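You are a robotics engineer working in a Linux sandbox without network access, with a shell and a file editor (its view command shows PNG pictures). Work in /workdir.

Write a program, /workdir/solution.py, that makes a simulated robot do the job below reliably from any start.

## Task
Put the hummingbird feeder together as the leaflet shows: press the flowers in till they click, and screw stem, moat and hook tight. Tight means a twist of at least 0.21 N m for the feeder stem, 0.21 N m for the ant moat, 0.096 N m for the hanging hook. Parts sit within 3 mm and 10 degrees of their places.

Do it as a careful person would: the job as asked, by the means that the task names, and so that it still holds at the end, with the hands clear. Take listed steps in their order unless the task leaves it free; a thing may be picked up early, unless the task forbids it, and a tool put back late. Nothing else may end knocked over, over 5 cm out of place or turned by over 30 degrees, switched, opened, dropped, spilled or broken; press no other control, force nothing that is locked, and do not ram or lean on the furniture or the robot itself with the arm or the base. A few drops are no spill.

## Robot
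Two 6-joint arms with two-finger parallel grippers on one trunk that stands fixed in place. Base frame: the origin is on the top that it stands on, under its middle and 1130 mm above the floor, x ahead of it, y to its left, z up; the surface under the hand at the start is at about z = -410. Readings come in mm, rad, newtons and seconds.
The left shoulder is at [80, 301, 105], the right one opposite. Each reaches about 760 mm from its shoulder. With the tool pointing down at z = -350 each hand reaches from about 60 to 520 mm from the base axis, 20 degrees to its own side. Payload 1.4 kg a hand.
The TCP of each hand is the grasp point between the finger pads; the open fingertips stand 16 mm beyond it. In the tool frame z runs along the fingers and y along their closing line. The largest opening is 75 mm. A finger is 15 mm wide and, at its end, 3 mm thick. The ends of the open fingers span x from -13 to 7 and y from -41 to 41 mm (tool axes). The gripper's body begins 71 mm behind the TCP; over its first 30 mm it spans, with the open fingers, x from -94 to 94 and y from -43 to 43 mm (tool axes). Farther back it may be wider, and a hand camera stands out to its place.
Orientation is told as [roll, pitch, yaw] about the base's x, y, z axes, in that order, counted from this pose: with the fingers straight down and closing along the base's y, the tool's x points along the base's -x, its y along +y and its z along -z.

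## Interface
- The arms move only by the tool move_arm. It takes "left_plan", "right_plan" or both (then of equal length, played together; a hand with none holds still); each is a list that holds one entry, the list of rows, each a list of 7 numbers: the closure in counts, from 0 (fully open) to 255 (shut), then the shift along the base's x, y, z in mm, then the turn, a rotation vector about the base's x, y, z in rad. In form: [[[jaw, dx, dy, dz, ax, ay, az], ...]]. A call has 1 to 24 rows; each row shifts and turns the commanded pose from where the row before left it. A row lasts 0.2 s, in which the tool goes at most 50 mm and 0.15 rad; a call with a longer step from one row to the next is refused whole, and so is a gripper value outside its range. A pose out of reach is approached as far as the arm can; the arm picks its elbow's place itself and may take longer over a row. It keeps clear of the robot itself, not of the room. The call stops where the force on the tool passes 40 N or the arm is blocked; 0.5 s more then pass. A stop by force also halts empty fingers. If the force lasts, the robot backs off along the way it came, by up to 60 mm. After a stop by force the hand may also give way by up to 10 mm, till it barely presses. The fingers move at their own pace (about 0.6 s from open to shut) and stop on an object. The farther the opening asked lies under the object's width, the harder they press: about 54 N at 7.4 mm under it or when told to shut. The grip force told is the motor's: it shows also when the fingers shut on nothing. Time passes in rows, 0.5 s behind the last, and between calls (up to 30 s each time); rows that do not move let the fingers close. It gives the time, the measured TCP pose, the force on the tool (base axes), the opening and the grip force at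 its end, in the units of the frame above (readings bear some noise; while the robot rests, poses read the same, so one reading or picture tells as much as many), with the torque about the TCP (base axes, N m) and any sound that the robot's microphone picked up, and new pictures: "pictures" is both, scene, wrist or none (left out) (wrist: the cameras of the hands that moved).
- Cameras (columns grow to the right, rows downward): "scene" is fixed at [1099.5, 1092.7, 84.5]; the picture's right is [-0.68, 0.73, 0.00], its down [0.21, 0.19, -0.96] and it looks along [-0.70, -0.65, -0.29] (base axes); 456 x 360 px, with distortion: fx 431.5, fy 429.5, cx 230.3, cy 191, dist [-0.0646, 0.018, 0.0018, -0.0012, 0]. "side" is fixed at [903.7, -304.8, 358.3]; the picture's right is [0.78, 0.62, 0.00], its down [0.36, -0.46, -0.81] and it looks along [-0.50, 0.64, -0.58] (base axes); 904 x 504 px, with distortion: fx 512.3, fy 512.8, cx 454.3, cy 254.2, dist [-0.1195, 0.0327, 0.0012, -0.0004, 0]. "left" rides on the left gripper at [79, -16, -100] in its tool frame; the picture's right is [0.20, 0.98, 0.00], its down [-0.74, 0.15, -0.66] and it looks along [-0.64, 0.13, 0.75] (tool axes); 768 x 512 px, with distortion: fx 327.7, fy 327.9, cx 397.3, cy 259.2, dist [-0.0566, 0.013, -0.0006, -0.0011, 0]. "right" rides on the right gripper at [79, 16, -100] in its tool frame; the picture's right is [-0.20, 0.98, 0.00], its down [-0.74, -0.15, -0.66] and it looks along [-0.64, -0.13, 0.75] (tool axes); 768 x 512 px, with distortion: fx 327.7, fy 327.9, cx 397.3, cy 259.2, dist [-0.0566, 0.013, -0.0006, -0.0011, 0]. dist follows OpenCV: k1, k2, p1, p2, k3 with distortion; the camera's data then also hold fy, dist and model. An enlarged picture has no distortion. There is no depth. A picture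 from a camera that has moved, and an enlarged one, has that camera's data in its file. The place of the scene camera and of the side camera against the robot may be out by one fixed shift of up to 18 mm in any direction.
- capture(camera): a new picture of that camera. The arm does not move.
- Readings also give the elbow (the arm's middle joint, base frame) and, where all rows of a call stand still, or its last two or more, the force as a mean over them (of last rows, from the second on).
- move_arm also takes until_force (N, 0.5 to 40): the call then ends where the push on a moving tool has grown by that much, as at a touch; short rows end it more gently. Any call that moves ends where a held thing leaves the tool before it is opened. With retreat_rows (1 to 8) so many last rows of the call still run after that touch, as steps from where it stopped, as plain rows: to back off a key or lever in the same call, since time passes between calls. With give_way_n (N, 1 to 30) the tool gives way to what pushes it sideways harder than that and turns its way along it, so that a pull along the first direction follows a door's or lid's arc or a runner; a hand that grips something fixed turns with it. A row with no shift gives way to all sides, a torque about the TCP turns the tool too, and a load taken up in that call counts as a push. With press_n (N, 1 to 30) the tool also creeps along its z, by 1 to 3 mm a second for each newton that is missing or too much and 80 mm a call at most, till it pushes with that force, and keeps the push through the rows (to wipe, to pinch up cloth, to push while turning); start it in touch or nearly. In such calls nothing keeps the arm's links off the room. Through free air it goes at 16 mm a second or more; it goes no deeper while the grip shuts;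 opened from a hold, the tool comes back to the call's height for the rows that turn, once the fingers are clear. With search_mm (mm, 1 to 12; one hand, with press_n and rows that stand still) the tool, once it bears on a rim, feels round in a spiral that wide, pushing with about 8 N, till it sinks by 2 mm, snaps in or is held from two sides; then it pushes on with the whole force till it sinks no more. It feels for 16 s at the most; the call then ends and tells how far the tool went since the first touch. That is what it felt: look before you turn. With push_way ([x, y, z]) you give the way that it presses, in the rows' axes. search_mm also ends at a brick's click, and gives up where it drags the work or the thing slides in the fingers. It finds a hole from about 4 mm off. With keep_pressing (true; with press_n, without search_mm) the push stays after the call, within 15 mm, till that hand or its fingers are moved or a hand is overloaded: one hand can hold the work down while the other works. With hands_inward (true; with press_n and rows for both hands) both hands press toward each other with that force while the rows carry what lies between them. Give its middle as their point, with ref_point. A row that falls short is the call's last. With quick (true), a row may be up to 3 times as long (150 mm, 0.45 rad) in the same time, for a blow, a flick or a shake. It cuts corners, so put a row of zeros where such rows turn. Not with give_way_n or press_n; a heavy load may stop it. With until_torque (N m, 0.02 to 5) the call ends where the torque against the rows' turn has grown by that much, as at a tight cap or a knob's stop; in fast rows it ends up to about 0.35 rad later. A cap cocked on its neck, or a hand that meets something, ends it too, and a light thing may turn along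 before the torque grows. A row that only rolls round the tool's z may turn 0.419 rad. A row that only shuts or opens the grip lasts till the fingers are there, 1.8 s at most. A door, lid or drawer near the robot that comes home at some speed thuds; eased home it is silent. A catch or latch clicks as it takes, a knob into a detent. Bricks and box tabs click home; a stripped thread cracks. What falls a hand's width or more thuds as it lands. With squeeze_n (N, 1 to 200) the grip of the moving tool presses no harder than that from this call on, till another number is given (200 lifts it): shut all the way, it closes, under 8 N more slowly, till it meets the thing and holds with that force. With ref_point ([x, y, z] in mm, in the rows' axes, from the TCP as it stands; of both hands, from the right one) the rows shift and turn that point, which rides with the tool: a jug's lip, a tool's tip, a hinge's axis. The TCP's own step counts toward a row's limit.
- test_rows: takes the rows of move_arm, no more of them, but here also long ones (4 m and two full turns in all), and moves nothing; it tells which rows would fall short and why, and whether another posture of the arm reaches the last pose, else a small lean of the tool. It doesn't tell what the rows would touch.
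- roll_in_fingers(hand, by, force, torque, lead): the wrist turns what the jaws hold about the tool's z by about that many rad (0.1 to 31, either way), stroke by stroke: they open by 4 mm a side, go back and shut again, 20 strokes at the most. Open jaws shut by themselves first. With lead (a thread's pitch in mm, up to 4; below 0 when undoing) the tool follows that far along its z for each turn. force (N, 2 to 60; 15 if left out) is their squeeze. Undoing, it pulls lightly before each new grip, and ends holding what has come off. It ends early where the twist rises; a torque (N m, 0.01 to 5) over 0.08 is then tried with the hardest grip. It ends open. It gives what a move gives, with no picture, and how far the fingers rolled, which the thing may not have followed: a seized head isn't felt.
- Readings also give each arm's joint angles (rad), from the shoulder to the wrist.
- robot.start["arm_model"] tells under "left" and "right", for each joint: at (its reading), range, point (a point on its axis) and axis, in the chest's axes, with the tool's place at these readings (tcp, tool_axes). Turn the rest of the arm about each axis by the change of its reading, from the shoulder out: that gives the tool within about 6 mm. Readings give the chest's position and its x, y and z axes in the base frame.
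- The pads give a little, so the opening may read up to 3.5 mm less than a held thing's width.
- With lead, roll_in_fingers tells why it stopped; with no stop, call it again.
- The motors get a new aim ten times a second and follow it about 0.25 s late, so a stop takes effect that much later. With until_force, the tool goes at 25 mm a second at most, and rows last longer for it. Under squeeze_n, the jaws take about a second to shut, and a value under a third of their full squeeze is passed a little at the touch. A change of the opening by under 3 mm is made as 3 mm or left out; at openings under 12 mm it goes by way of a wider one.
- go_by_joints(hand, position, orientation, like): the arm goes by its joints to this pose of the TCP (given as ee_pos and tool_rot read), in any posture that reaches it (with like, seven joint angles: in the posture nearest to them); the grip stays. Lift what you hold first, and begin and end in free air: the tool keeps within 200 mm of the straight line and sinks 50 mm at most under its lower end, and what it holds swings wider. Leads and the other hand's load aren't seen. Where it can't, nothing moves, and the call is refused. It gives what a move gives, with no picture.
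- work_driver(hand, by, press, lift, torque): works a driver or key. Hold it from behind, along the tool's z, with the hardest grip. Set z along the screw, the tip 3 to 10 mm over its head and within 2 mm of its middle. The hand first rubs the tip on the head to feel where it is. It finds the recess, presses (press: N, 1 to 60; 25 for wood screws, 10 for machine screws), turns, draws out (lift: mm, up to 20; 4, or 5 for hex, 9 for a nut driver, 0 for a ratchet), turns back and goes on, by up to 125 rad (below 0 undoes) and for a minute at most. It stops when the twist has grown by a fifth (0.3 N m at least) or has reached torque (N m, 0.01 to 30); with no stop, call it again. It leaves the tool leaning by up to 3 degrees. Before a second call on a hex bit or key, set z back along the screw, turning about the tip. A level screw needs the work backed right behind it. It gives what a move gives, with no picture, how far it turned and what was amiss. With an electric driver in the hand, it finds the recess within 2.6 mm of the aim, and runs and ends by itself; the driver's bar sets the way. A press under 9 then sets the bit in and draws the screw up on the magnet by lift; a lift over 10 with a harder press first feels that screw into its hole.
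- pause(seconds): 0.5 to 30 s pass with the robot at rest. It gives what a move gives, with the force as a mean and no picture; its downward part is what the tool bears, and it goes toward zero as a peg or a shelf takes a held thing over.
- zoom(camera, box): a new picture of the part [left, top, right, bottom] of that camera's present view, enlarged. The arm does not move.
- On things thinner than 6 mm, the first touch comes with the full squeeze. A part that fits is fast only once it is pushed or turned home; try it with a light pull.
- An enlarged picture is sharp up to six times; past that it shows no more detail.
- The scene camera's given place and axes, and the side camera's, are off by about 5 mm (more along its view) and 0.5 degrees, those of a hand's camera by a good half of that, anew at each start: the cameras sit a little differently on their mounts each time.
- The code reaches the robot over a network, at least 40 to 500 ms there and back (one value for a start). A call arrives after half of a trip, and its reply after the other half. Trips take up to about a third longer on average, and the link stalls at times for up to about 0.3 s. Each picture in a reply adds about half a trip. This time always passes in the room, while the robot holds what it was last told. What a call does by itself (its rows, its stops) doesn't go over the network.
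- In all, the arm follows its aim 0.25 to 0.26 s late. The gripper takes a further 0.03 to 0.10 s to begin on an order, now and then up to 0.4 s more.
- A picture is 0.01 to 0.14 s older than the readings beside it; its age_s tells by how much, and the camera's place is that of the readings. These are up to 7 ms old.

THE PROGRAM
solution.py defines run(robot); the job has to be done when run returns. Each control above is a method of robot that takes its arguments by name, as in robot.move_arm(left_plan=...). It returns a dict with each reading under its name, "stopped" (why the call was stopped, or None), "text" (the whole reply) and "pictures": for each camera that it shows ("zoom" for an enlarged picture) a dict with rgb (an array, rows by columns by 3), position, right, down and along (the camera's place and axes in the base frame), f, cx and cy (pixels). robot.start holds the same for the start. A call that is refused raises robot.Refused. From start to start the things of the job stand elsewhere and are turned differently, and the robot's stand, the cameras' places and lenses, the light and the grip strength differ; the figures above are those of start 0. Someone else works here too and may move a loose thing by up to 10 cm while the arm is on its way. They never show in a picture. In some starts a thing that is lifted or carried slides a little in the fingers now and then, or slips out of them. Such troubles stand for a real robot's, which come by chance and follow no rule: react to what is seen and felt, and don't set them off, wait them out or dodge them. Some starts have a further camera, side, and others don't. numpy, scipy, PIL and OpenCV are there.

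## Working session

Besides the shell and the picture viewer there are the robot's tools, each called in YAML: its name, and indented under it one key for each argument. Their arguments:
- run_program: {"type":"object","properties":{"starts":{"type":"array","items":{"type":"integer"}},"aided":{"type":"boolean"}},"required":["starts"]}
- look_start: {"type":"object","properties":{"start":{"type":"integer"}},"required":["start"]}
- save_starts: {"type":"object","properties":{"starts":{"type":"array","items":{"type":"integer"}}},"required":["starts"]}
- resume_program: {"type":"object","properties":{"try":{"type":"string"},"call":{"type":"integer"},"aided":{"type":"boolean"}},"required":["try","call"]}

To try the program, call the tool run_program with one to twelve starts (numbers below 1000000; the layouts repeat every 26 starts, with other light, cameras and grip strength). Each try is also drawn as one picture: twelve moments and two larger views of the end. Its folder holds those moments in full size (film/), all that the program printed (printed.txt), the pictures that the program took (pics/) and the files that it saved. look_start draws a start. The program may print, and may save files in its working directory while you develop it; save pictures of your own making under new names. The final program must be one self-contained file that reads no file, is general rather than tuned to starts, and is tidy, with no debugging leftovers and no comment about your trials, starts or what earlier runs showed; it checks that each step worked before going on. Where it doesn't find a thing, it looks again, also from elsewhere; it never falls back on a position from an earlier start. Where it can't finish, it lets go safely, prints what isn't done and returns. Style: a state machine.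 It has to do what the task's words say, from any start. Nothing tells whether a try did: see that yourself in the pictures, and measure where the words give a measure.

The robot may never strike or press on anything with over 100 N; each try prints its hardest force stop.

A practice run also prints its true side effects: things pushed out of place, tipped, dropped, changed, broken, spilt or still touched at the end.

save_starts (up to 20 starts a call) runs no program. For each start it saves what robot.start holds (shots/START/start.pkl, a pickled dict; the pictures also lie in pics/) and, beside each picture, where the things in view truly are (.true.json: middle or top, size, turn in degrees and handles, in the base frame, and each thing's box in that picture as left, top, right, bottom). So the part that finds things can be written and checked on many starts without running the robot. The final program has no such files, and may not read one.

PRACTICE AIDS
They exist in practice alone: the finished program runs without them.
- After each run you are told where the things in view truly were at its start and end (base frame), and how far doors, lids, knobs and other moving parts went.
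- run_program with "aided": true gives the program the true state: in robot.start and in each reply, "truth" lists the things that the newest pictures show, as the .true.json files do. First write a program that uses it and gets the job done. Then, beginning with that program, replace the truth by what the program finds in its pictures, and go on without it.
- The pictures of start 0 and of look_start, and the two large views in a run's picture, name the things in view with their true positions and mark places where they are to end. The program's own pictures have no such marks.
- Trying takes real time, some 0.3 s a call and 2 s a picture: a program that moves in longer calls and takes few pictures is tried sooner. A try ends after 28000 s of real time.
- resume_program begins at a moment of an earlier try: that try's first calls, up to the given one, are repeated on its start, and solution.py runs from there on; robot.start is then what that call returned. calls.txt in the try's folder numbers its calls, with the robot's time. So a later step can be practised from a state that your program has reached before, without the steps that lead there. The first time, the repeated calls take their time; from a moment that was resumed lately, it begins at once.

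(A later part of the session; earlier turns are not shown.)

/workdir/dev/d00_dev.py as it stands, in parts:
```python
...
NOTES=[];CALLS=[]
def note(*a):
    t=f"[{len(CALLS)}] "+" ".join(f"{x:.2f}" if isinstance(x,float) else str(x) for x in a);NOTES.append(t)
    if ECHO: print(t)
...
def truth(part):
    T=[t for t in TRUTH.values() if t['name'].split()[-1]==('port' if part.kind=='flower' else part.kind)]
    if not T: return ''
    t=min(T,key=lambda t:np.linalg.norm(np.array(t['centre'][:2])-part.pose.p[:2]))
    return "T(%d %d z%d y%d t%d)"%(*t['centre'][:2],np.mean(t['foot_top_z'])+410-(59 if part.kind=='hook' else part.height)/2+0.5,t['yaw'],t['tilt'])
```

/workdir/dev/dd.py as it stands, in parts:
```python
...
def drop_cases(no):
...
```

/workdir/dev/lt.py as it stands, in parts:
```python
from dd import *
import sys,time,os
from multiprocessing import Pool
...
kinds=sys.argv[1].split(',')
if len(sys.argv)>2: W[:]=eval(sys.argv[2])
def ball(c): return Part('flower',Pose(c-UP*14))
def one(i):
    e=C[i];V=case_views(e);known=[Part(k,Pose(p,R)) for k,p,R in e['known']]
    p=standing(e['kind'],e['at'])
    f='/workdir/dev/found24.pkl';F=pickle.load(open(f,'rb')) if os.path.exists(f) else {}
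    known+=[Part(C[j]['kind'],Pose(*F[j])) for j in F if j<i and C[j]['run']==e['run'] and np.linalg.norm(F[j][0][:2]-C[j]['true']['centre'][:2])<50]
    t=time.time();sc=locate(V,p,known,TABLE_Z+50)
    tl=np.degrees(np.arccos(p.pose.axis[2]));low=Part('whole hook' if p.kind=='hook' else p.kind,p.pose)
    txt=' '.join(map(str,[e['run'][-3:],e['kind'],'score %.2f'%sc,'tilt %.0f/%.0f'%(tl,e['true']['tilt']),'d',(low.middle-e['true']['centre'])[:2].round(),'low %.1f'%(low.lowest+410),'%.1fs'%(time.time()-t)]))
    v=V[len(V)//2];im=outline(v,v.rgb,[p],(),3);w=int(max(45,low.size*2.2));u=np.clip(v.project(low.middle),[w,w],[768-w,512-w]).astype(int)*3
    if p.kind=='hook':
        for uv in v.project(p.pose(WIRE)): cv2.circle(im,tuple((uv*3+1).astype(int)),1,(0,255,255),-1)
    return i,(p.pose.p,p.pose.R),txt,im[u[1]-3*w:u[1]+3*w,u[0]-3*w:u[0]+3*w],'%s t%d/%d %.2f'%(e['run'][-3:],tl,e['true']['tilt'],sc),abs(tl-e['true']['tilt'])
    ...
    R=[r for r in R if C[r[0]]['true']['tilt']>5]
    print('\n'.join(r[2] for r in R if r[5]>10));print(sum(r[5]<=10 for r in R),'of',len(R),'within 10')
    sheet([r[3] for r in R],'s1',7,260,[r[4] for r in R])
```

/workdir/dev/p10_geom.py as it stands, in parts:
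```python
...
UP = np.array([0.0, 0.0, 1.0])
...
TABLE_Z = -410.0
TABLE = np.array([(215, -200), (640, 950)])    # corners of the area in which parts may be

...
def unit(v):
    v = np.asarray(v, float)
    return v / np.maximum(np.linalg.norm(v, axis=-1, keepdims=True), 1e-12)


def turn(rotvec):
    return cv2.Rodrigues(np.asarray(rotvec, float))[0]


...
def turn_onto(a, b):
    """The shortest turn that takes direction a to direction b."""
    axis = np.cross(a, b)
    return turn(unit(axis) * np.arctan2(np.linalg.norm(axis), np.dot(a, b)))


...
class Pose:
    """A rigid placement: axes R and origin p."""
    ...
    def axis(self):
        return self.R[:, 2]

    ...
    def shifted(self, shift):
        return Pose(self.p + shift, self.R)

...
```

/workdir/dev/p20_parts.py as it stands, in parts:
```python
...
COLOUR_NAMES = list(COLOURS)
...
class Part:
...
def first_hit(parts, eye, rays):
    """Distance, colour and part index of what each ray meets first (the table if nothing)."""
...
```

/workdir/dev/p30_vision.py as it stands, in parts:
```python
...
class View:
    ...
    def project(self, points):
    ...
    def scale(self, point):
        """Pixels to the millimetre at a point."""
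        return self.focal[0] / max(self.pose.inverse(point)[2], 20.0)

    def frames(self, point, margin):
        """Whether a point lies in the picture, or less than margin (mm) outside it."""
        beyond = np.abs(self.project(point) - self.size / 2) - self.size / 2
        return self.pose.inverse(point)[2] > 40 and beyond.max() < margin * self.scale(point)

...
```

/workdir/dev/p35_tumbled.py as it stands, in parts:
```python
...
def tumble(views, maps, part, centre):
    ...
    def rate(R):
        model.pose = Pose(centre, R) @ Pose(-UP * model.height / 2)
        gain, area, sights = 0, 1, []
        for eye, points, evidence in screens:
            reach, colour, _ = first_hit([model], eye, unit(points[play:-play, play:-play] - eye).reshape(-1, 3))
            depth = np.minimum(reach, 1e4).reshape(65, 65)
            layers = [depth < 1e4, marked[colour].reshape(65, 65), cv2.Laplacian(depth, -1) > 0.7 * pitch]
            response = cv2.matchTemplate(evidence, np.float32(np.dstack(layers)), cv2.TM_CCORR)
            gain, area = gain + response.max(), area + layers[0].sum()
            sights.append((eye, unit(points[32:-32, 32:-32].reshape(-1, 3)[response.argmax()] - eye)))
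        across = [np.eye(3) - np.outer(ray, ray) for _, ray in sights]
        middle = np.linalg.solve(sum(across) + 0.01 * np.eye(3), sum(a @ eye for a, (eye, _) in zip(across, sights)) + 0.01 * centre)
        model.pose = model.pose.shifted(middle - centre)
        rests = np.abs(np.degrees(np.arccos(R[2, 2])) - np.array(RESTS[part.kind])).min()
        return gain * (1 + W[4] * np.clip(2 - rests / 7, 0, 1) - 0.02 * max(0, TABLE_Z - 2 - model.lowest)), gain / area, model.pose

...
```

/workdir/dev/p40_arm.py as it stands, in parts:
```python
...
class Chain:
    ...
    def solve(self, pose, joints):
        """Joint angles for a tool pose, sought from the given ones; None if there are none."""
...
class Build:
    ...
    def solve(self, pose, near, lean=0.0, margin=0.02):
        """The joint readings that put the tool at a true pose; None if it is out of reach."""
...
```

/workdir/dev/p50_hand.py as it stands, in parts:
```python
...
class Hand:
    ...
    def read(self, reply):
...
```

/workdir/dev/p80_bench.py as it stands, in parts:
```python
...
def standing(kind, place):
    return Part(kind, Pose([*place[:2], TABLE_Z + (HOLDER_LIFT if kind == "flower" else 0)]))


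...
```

View /workdir/pics/s1.png

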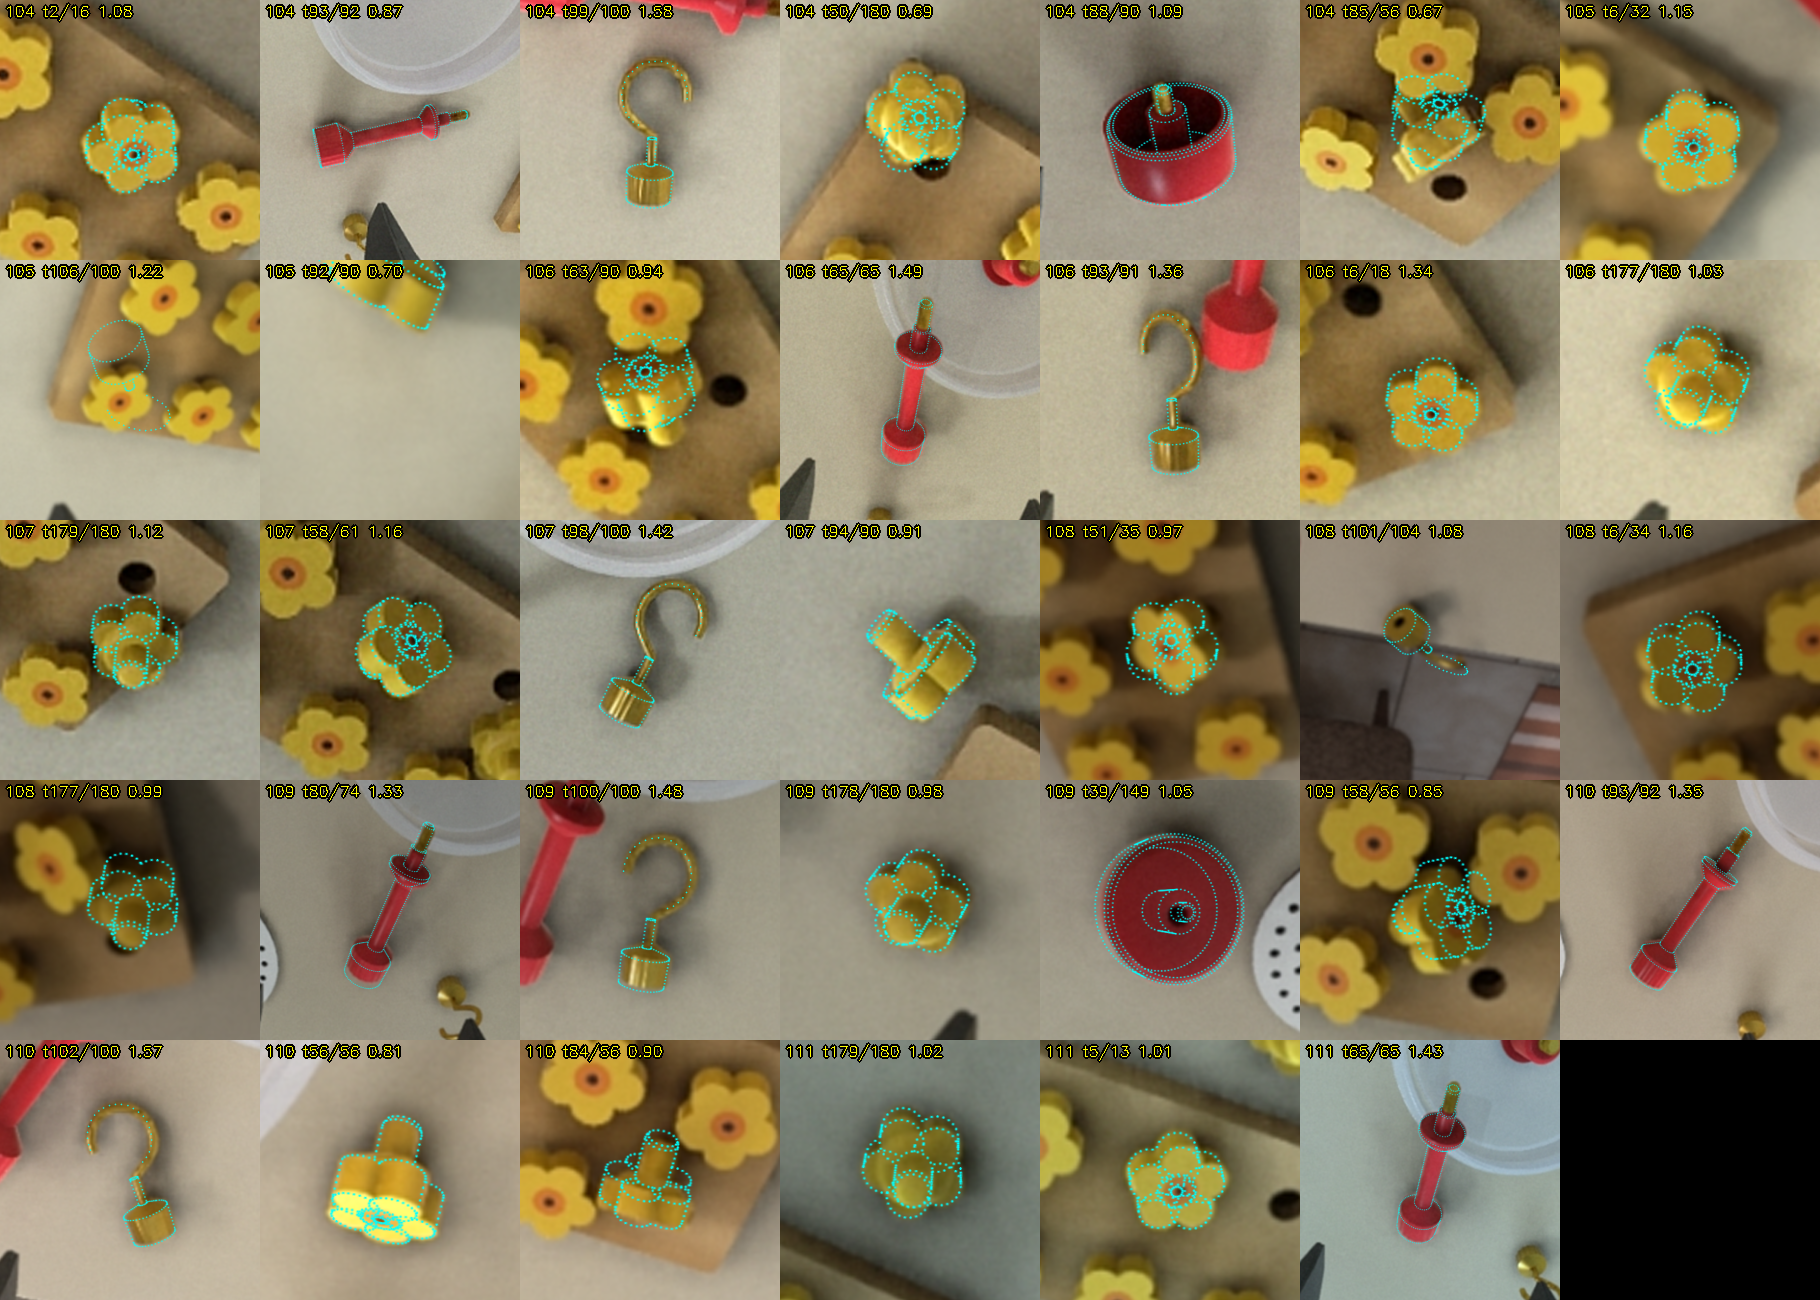

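```bash
cd /workdir/dev; export OMP_NUM_THREADS=1 OPENBLAS_NUM_THREADS=1; cat > lt2.py <<'E'
from lt import *
import lt
cv2.setNumThreads(0)
I=[i for i,e in enumerate(C) if e['true'] and e['true']['tilt']>5 and (e['kind']=='moat' or (e['kind']=='flower' and e['true']['foot_top_z'][0]>-408))]
for w in eval(os.environ['WS']):
    W[:]=w;R=Pool(2).map(one,I,1)
    print(w,' '.join(r[4].split()[1][1:] for r in R),'mean',np.mean([min(r[5],40) for r in R]).round(1),flush=True)
E
WS='[[0.15,0.4,4,4,0],[0.15,0.55,8,4,0],[0.08,0.55,8,4,0],[0.08,0.65,8,8,0]]' timeout 570 python lt2.py x
```

```text
[0.15, 0.4, 4, 4, 0] 134/180 88/90 75/90 178/180 60/61 176/180 41/149 59/56 mean 13.1
[0.15, 0.55, 8, 4, 0] 134/180 90/90 66/90 179/180 60/61 175/180 41/149 58/56 mean 14.2
[0.08, 0.55, 8, 4, 0] 171/180 89/90 57/90 179/180 60/61 176/180 41/149 58/56 mean 11.1
[0.08, 0.65, 8, 8, 0] 170/180 89/90 68/90 179/180 60/61 175/180 39/149 59/56 mean 10.0
```

```bash
cd /workdir/dev; export OMP_NUM_THREADS=1 OPENBLAS_NUM_THREADS=1; python - <<'E'
s=open('p35_tumbled.py').read()
s=s.replace('''            layers = [depth < 1e4, marked[colour].reshape(65, 65), cv2.Laplacian(depth, -1) > 0.7 * pitch]
''','''            creases = cv2.Laplacian(depth, -1) > 0.7 * pitch
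            layers = [depth < 1e4, marked[colour].reshape(65, 65), creases * 250 / creases.sum()]
''')
open('p35_tumbled.py','w').write(s)
s=open('lt2.py').read()
s=s.replace("e['true']['foot_top_z'][0]>-408","e['true']['tilt']>20 and e['true']['foot_top_z'][0]>-410.5+abs(e['true']['tilt']>150)*99 and e['run'][-3:] in('104','105','106','108','109','110') and min(np.linalg.norm(p[:2]-e['true']['centre'][:2]) for k,p,R in e['known'] if k=='flower')<50")
open('lt2.py','w').write(s)
E
WS='[[0.12,0.4,6,4,0],[0.12,0.4,6,10,0],[0.2,0.4,6,10,0]]' timeout 570 python lt2.py x
```

```text
[0.12, 0.4, 6, 4, 0] 90/90 81/56 23/32 66/90 41/35 37/34 145/149 59/56 66/56 mean 9.5
[0.12, 0.4, 6, 10, 0] 91/90 55/56 21/32 76/90 29/35 36/34 146/149 59/56 65/56 mean 5.3
[0.2, 0.4, 6, 10, 0] 91/90 59/56 18/32 76/90 31/35 32/34 146/149 59/56 64/56 mean 5.8
```

```bash
cd /workdir/dev; export OMP_NUM_THREADS=1 OPENBLAS_NUM_THREADS=1; sed -i "s/ if r\[5\]>10))/ if r[5]>6))/" lt.py; timeout 570 python lt.py flower,hook,stem,moat '[0.12,0.4,6,10,0]'
```

```text
104 flower score 1.70 tilt 10/16 d [1. 2.] low 1.9 12.2s
104 flower score 1.17 tilt 42/180 d [6. 3.] low -1.9 12.7s
105 flower score 1.89 tilt 22/32 d [-2. -9.] low 3.7 11.7s
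105 hook score 3.54 tilt 124/100 d [-19.  85.] low -0.2 20.3s
106 flower score 1.52 tilt 76/90 d [ 1. -5.] low 8.4 11.9s
110 flower score 1.75 tilt 65/56 d [ -1. -11.] low 10.2 11.1s
30 of 34 within 10
```

View /workdir/pics/s1.png

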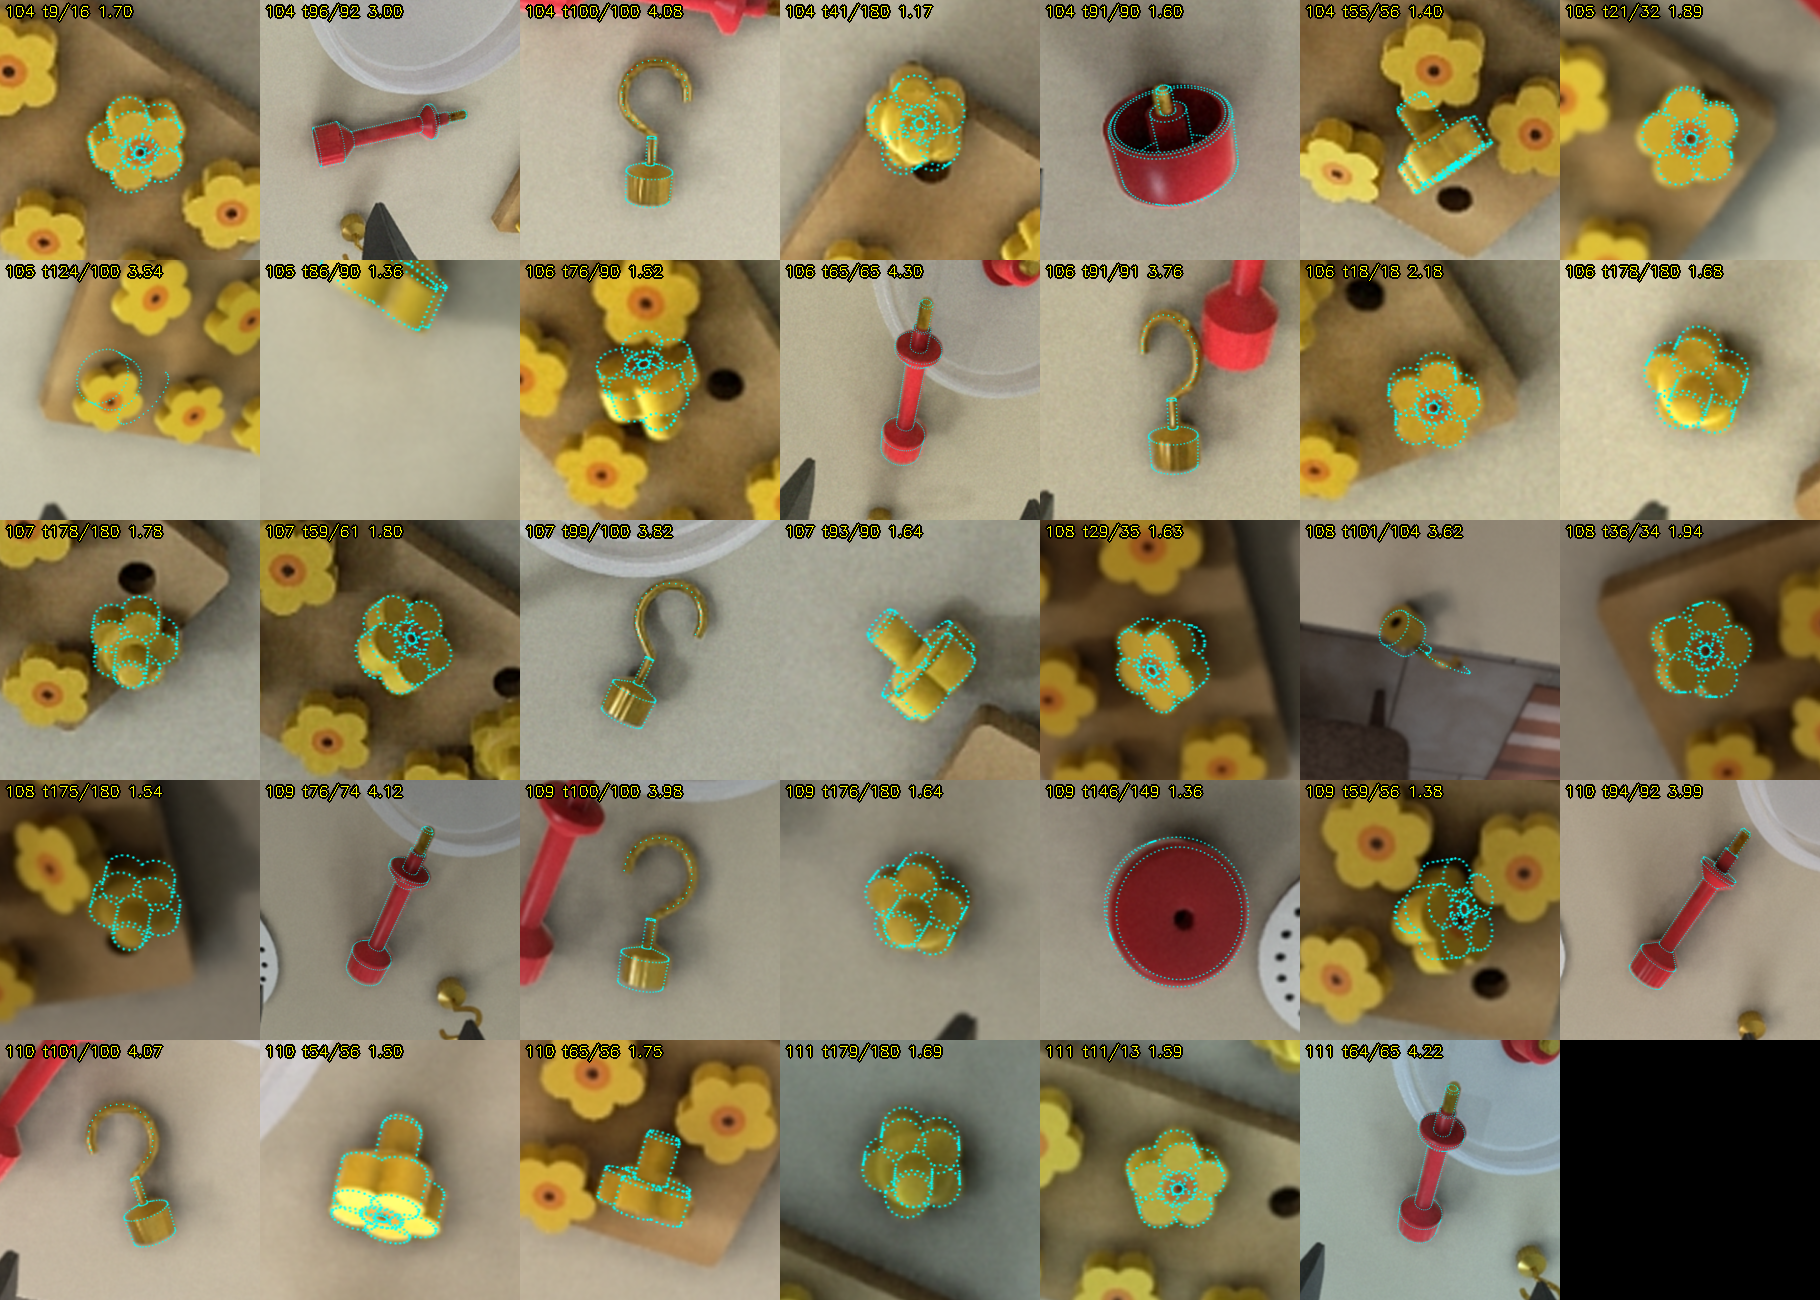

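```bash
cd /workdir/dev
cat > p35_tumbled.py <<'E'

# ---------------------------------------------------------------- finding what has fallen

# The colour of each part, the others that it may show, and that of a mark on one of its ends.
TINTS = {"flower": ("yellow brass", "orange", "orange"), "hook": ("brass yellow", "wood", ""),
         "stem": ("red", "brass yellow", "brass yellow"), "moat": ("red", "brass yellow", "brass yellow"),
         "ring": ("red", "", ""), "cover": ("red", "", ""), "guard": ("white", "clear", ""),
         "shade": ("green", "", "")}


def unexplained(view, known, *tints):
    """For each set of colours, a map of the view: 1 where it shows one of them that no known
    part accounts for, below 0 where it shows another, 0 where it cannot tell."""
    grid = np.moveaxis(np.mgrid[1:view.size[1]:3, 1:view.size[0]:3][::-1], 0, -1)
    reach, colour, _ = first_hit(known, view.pose.p, view.rays(grid))

    def widened(flags):
        return cv2.dilate(cv2.resize(np.uint8(flags.reshape(grid.shape[:2])), view.size), np.ones((5, 5)))

    for names in tints:
        own = np.isin(COLOUR_NAMES, names.split())
        level = np.where(own[view.nearest], 1 - widened(own[colour]), 0.4 * widened(reach < np.inf) - 0.6)
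        yield np.float32(level * (view.hidden == 0))


def blurred_at(image, view, points, blur):
    smooth = cv2.GaussianBlur(image, (0, 0), blur)
    return cv2.remap(smooth, view.project(points).astype(np.float32), None, cv2.INTER_LINEAR)


def stray_colour(views, part, known, top):
    """The point below top at which the views agree on seeing the part's colour; None if nowhere."""
    (x0, y0), (x1, y1) = TABLE
    points = np.moveaxis(np.mgrid[x0:x1:3, y0:y1:3, TABLE_Z + 6:top:4], 0, -1)
    points = points.reshape(len(points), -1, 3)
    votes = -np.linalg.norm((points - part.pose.p) * [1, 1, 3], axis=-1) / 2000
    for view in views:
        level, = unexplained(view, known, TINTS[part.kind][0])
        blur = 0.55 * part.size * view.focal[0] / (view.pose.p[2] - TABLE_Z)
        votes += np.sqrt(blurred_at(np.maximum(0, level), view, points, blur))
        votes += 0.3 * blurred_at(np.minimum(0, level), view, points, blur)
    note("   votes", part.kind, votes.max(), points.reshape(-1, 3)[votes.argmax()])
    return points.reshape(-1, 3)[votes.argmax()] if votes.max() > 0.35 else None


class Screen:
    """What a view shows round a point, laid out for matching with drawings of a part."""

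    HALF, PLAY = 32, 22                    # half the drawing's width, and how far it may shift

    def __init__(self, view, known, tints, centre, pitch):
        self.eye, self.pitch = view.pose.p, pitch
        self.marked = np.isin(COLOUR_NAMES, tints[2].split())
        span = np.arange(-self.HALF - self.PLAY, self.HALF + self.PLAY + 1) * pitch
        across = turn_onto(UP, unit(centre - self.eye))[:, :2]
        points = centre + np.dstack(np.meshgrid(span, span)) @ across.T
        self.rays = unit(points - self.eye)
        body, mark, colour = (
            blurred_at(image, view, points, 0.3 * pitch * view.scale(centre))
            for image in (*unexplained(view, known, " ".join(tints), tints[2]), view.colour))
        slope = np.sqrt(np.square(np.gradient(np.log(colour + 0.08), axis=(0, 1))).sum((0, 3)))
        crease = (np.minimum(1, slope / 0.12) - 0.4) * cv2.dilate(np.abs(body), np.ones((5, 5)))
        self.evidence = np.float32(np.dstack([body, 6 * (mark + 0.3), crease]))

    def match(self, part):
        """How well outline, mark and creases agree at the best shift; also the ray to that place,
        and how much of the part has its colour there."""
        drawn = self.rays[self.PLAY:-self.PLAY, self.PLAY:-self.PLAY]
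        reach, colour, _ = first_hit([part], self.eye, drawn.reshape(-1, 3))
        depth = np.minimum(reach, 1e4).reshape(drawn.shape[:2])
        creases = cv2.Laplacian(depth, -1) > 0.7 * self.pitch
        layers = [depth < 1e4, self.marked[colour].reshape(depth.shape), 2500 * creases / creases.sum()]
        response = cv2.matchTemplate(self.evidence, np.float32(np.dstack(layers)), cv2.TM_CCORR)
        row, column = np.unravel_index(response.argmax(), response.shape)
        return (response.max(), self.rays[row + self.HALF, column + self.HALF],
                self.evidence[row:row + len(depth), column:column + len(depth), 0][layers[0]].mean())


def find_attitude(views, part, known, centre):
    """Tries the part turned every way about a centre; tells whether some pose suits the views."""
    model = Part("whole hook" if part.kind == "hook" else part.kind, part.pose)
    screens = [Screen(view, known, TINTS[part.kind], centre, model.size / 30)
               for view in views if view.frames(centre, 0)]

    def rate(R):
        model.pose = Pose(centre, R) @ Pose(-UP * model.height / 2)
        gains, rays, shares = zip(*(screen.match(model) for screen in screens))
        across = np.eye(3) - np.einsum("ni,nj->nij", rays, rays)
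        pull = np.einsum("nij,nj->i", across, [screen.eye - centre for screen in screens])
        model.pose = model.pose.shifted(np.linalg.solve(across.sum(0) + 0.01 * np.eye(3), pull))
        gap = model.lowest - TABLE_Z
        return (sum(gains) * (1 - 0.02 * max(0, -2 - gap)), np.mean(shares),
                model.pose.shifted(-UP * gap if gap < 3 else 0))

    if len(screens) < 2:
        return False
    random = np.random.default_rng(0)
    trials = [rate(R) for R in Rotation.random(600, random).as_matrix()]
    for count, steps, stride in ((14, 25, 0.25), (3, 50, 0.12)):
        trials = sorted(trials, key=lambda trial: -trial[0])[:count]
        for index in list(range(count)) * steps:
            R = turn(random.normal(size=3) * stride * random.random()) @ trials[index][2].R
            trials[index] = max(trials[index], rate(R), key=lambda trial: trial[0])
    _, share, pose = max(trials, key=lambda trial: trial[0])
    note("   attitude", part.kind, share, pose.p - UP * TABLE_Z, np.degrees(np.arccos(pose.axis[2])), truth(Part(part.kind, pose)))
    if share > 0.4:
        part.pose = pose
    return share > 0.4
E
sed -i 's/TABLE = np.array(\[(215, -200), (640, 950)\])/TABLE = np.array([(215, -200), (605, 950)])/' p10_geom.py
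python - <<'E'
s=open('lt.py').read()
s=s.replace("t=time.time();sc=locate(V,p,known,TABLE_Z+50)","t=time.time();c=stray_colour(V,p,known,TABLE_Z+50);sc=c is not None and find_attitude(V,p,known,c);nn=' '.join(NOTES[-2:]);stray_colour(V,standing(p.kind,e['at']),known+[Part('whole hook' if p.kind=='hook' else p.kind,p.pose)],TABLE_Z+180);nn+=NOTES[-1]")
s=s.replace("'%.1fs'%(time.time()-t)]))","'%.1fs'%(time.time()-t),re.findall(r'(?:votes|attitude) \\w+ (\\S+)',nn)]))").replace("import sys,time,os","import sys,time,os,re\nnote.__globals__['ECHO']=False").replace("if r[5]>6","if r[5]>-1").replace("if len(sys.argv)>2: W[:]=eval(sys.argv[2])\n","")
open('lt.py','w').write(s)
E
export OMP_NUM_THREADS=1 OPENBLAS_NUM_THREADS=1; timeout 570 python lt.py flower,hook,stem,moat
```

```text
104 flower score 1.00 tilt 10/16 d [1. 1.] low 0.0 13.8s ['1.80', '0.83211917', '0.51']
104 stem score 1.00 tilt 97/92 d [-2. -1.] low 0.0 12.2s ['0.59', '0.47017825', '0.01']
104 hook score 1.00 tilt 100/100 d [ 1. -1.] low 0.0 22.5s ['1.18', '0.9435788', '0.27']
104 flower score 1.00 tilt 45/180 d [6. 3.] low 0.0 14.7s ['1.45', '0.625432', '0.49']
104 moat score 1.00 tilt 92/90 d [ 1. -3.] low 3.1 12.3s ['1.60', '0.7720038', '0.35']
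104 flower score 1.00 tilt 59/56 d [ 1. -1.] low 12.3 14.1s ['1.58', '0.65842', '0.73']
105 flower score 1.00 tilt 24/32 d [-1. -9.] low 3.7 14.9s ['1.63', '0.7738743', '0.15']
105 hook score 1.00 tilt 126/100 d [-19.  85.] low 0.0 20.7s ['1.96', '0.901921', '1.09']
105 flower score 1.00 tilt 90/90 d [ 0. -9.] low 0.0 14.6s ['1.86', '0.50016135', '1.70']
106 flower score 1.00 tilt 73/90 d [ 1. -6.] low 11.5 13.4s ['1.53', '0.53372806', '0.88']
106 stem score 1.00 tilt 66/65 d [-0. -5.] low 0.0 11.8s ['0.80', '0.71648484', '-0.09']
106 hook score 1.00 tilt 92/91 d [ 0. -6.] low 0.0 21.1s ['0.99', '0.7327964', '0.68']
106 flower score 1.00 tilt 14/18 d [-1. -6.] low 5.8 13.7s ['1.68', '0.963706', '0.94']
106 flower score 1.00 tilt 177/180 d [ 0. -4.] low 0.0 15.4s ['1.77', '0.8100379', '0.94']
107 flower score 1.00 tilt 179/180 d [-3.  2.] low 8.3 15.3s ['1.81', '0.9141655', '0.59']
107 flower score 1.00 tilt 59/61 d [-3.  3.] low 7.7 16.3s ['1.77', '0.81669027', '0.58']
107 hook score 1.00 tilt 100/100 d [-1.  1.] low 0.0 23.7s ['1.09', '0.8116792', '0.22']
107 flower score 1.00 tilt 95/90 d [-2.  1.] low 0.0 16.8s ['1.61', '0.71391314', '0.56']
108 flower score 1.00 tilt 30/35 d [3. 2.] low 3.6 16.9s ['1.90', '0.81238776', '1.23']
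108 hook score 1.00 tilt 103/104 d [1. 3.] low 0.0 24.3s ['1.00', '0.6362882', '0.89']
108 flower score 1.00 tilt 37/34 d [3. 2.] low 5.4 15.5s ['1.95', '0.80261946', '1.01']
108 flower score 1.00 tilt 177/180 d [2. 2.] low 8.1 15.4s ['1.79', '0.84724754', '0.78']
109 stem score 1.00 tilt 78/74 d [-7.  1.] low 3.2 12.8s ['0.63', '0.6732206', '-0.05']
109 hook score 1.00 tilt 102/100 d [-8.  1.] low 0.0 24.3s ['1.07', '0.8370886', '0.50']
109 flower score 1.00 tilt 177/180 d [-9.  1.] low 0.0 16.1s ['1.71', '0.7657507', '0.44']
109 moat score 1.00 tilt 146/149 d [-8.  0.] low 4.9 14.3s ['1.95', '0.7285784', '0.25']
109 flower score 1.00 tilt 46/56 d [-11.   4.] low 0.0 17.1s ['1.44', '0.5748059', '1.09']
110 stem score 1.00 tilt 93/92 d [ -0. -12.] low 0.0 14.2s ['0.65', '0.75478786', '0.02']
110 hook score 1.00 tilt 102/100 d [  0. -12.] low 0.0 24.0s ['1.16', '0.92687064', '0.67']
110 flower score 1.00 tilt 54/56 d [  0. -10.] low 0.0 16.5s ['1.76', '0.62766933', '0.63']
110 flower score 1.00 tilt 65/56 d [ -0. -10.] low 8.8 16.2s ['1.84', '0.89186686', '1.25']
111 flower score 1.00 tilt 179/180 d [-2. -1.] low 0.0 16.9s ['1.82', '0.8354254', '0.57']
111 flower score 1.00 tilt 10/13 d [-1.  1.] low 3.8 16.7s ['1.85', '0.8861833', '0.47']
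111 stem score 1.00 tilt 64/65 d [ 1. -1.] low 0.0 14.4s ['0.74', '0.6610315', '-0.06']
30 of 34 within 10
```

```bash
cd /workdir/dev; python - <<'E'
from dd import *
C=drop_cases(24)
print([(e['run'][-3:],e['true']['tilt'],e['true']['foot_top_z'][0]+410) for e in C if e['true'] and e['kind'] in('flower',) and e['true']['tilt']>5])
e=C[0];print([t for t in e['calls'][e['views'][0][0]-1][2]['truth'] if 'holder' in t['name']]);print(e['true'])
for e in C[:6]: print([ (v[1]-e['at']).round() for v in e['views']])
E
```

```text
[('104', 16, 1.0), ('104', 180, 13.0), ('104', 56, 2.0), ('105', 32, 0.0), ('105', 90, -2.0), ('106', 90, 9.0), ('106', 18, 1.0), ('106', 180, 0.0), ('107', 180, 13.0), ('107', 61, 4.0), ('107', 90, -3.0), ('108', 35, 1.0), ('108', 34, 0.0), ('108', 180, 13.0), ('109', 180, 0.0), ('109', 56, 4.0), ('110', 56, -8.0), ('110', 56, 2.0), ('111', 180, 0.0), ('111', 13, 2.0)]
[{'name': 'flower holder', 'centre': [451.0, 549.0, -403.0], 'size': [112.0, 76.0, 13.0], 'yaw': 97.0, 'tilt': 0, 'foot_top_z': [-410.0, -397.0]}]
{'name': 'flower port', 'centre': [426.0, 582.0, -394.0], 'size': [25.0, 25.0, 21.0], 'yaw': 97.0, 'tilt': 0, 'foot_top_z': [-405.0, -384.0]}
[array([ -27., -204.,  187.]), array([-106., -103.,  189.]), array([-196.,   -3.,  187.])]
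[array([ -25., -191.,  193.]), array([-100.,  -87.,  193.]), array([-184.,   18.,  191.])]
[array([-130., -143.,  196.]), array([-131.,  -19.,  198.]), array([-146.,  112.,  196.])]
[array([-122., -172.,  192.]), array([-152.,  -47.,  192.]), array([-184.,   83.,  190.])]
[array([ -44., -189.,  192.]), array([-107.,  -80.,  192.]), array([-182.,   29.,  192.])]
[array([-228.,  -13.,  184.]), array([-160.,   93.,  184.]), array([-90., 207., 185.])]
```

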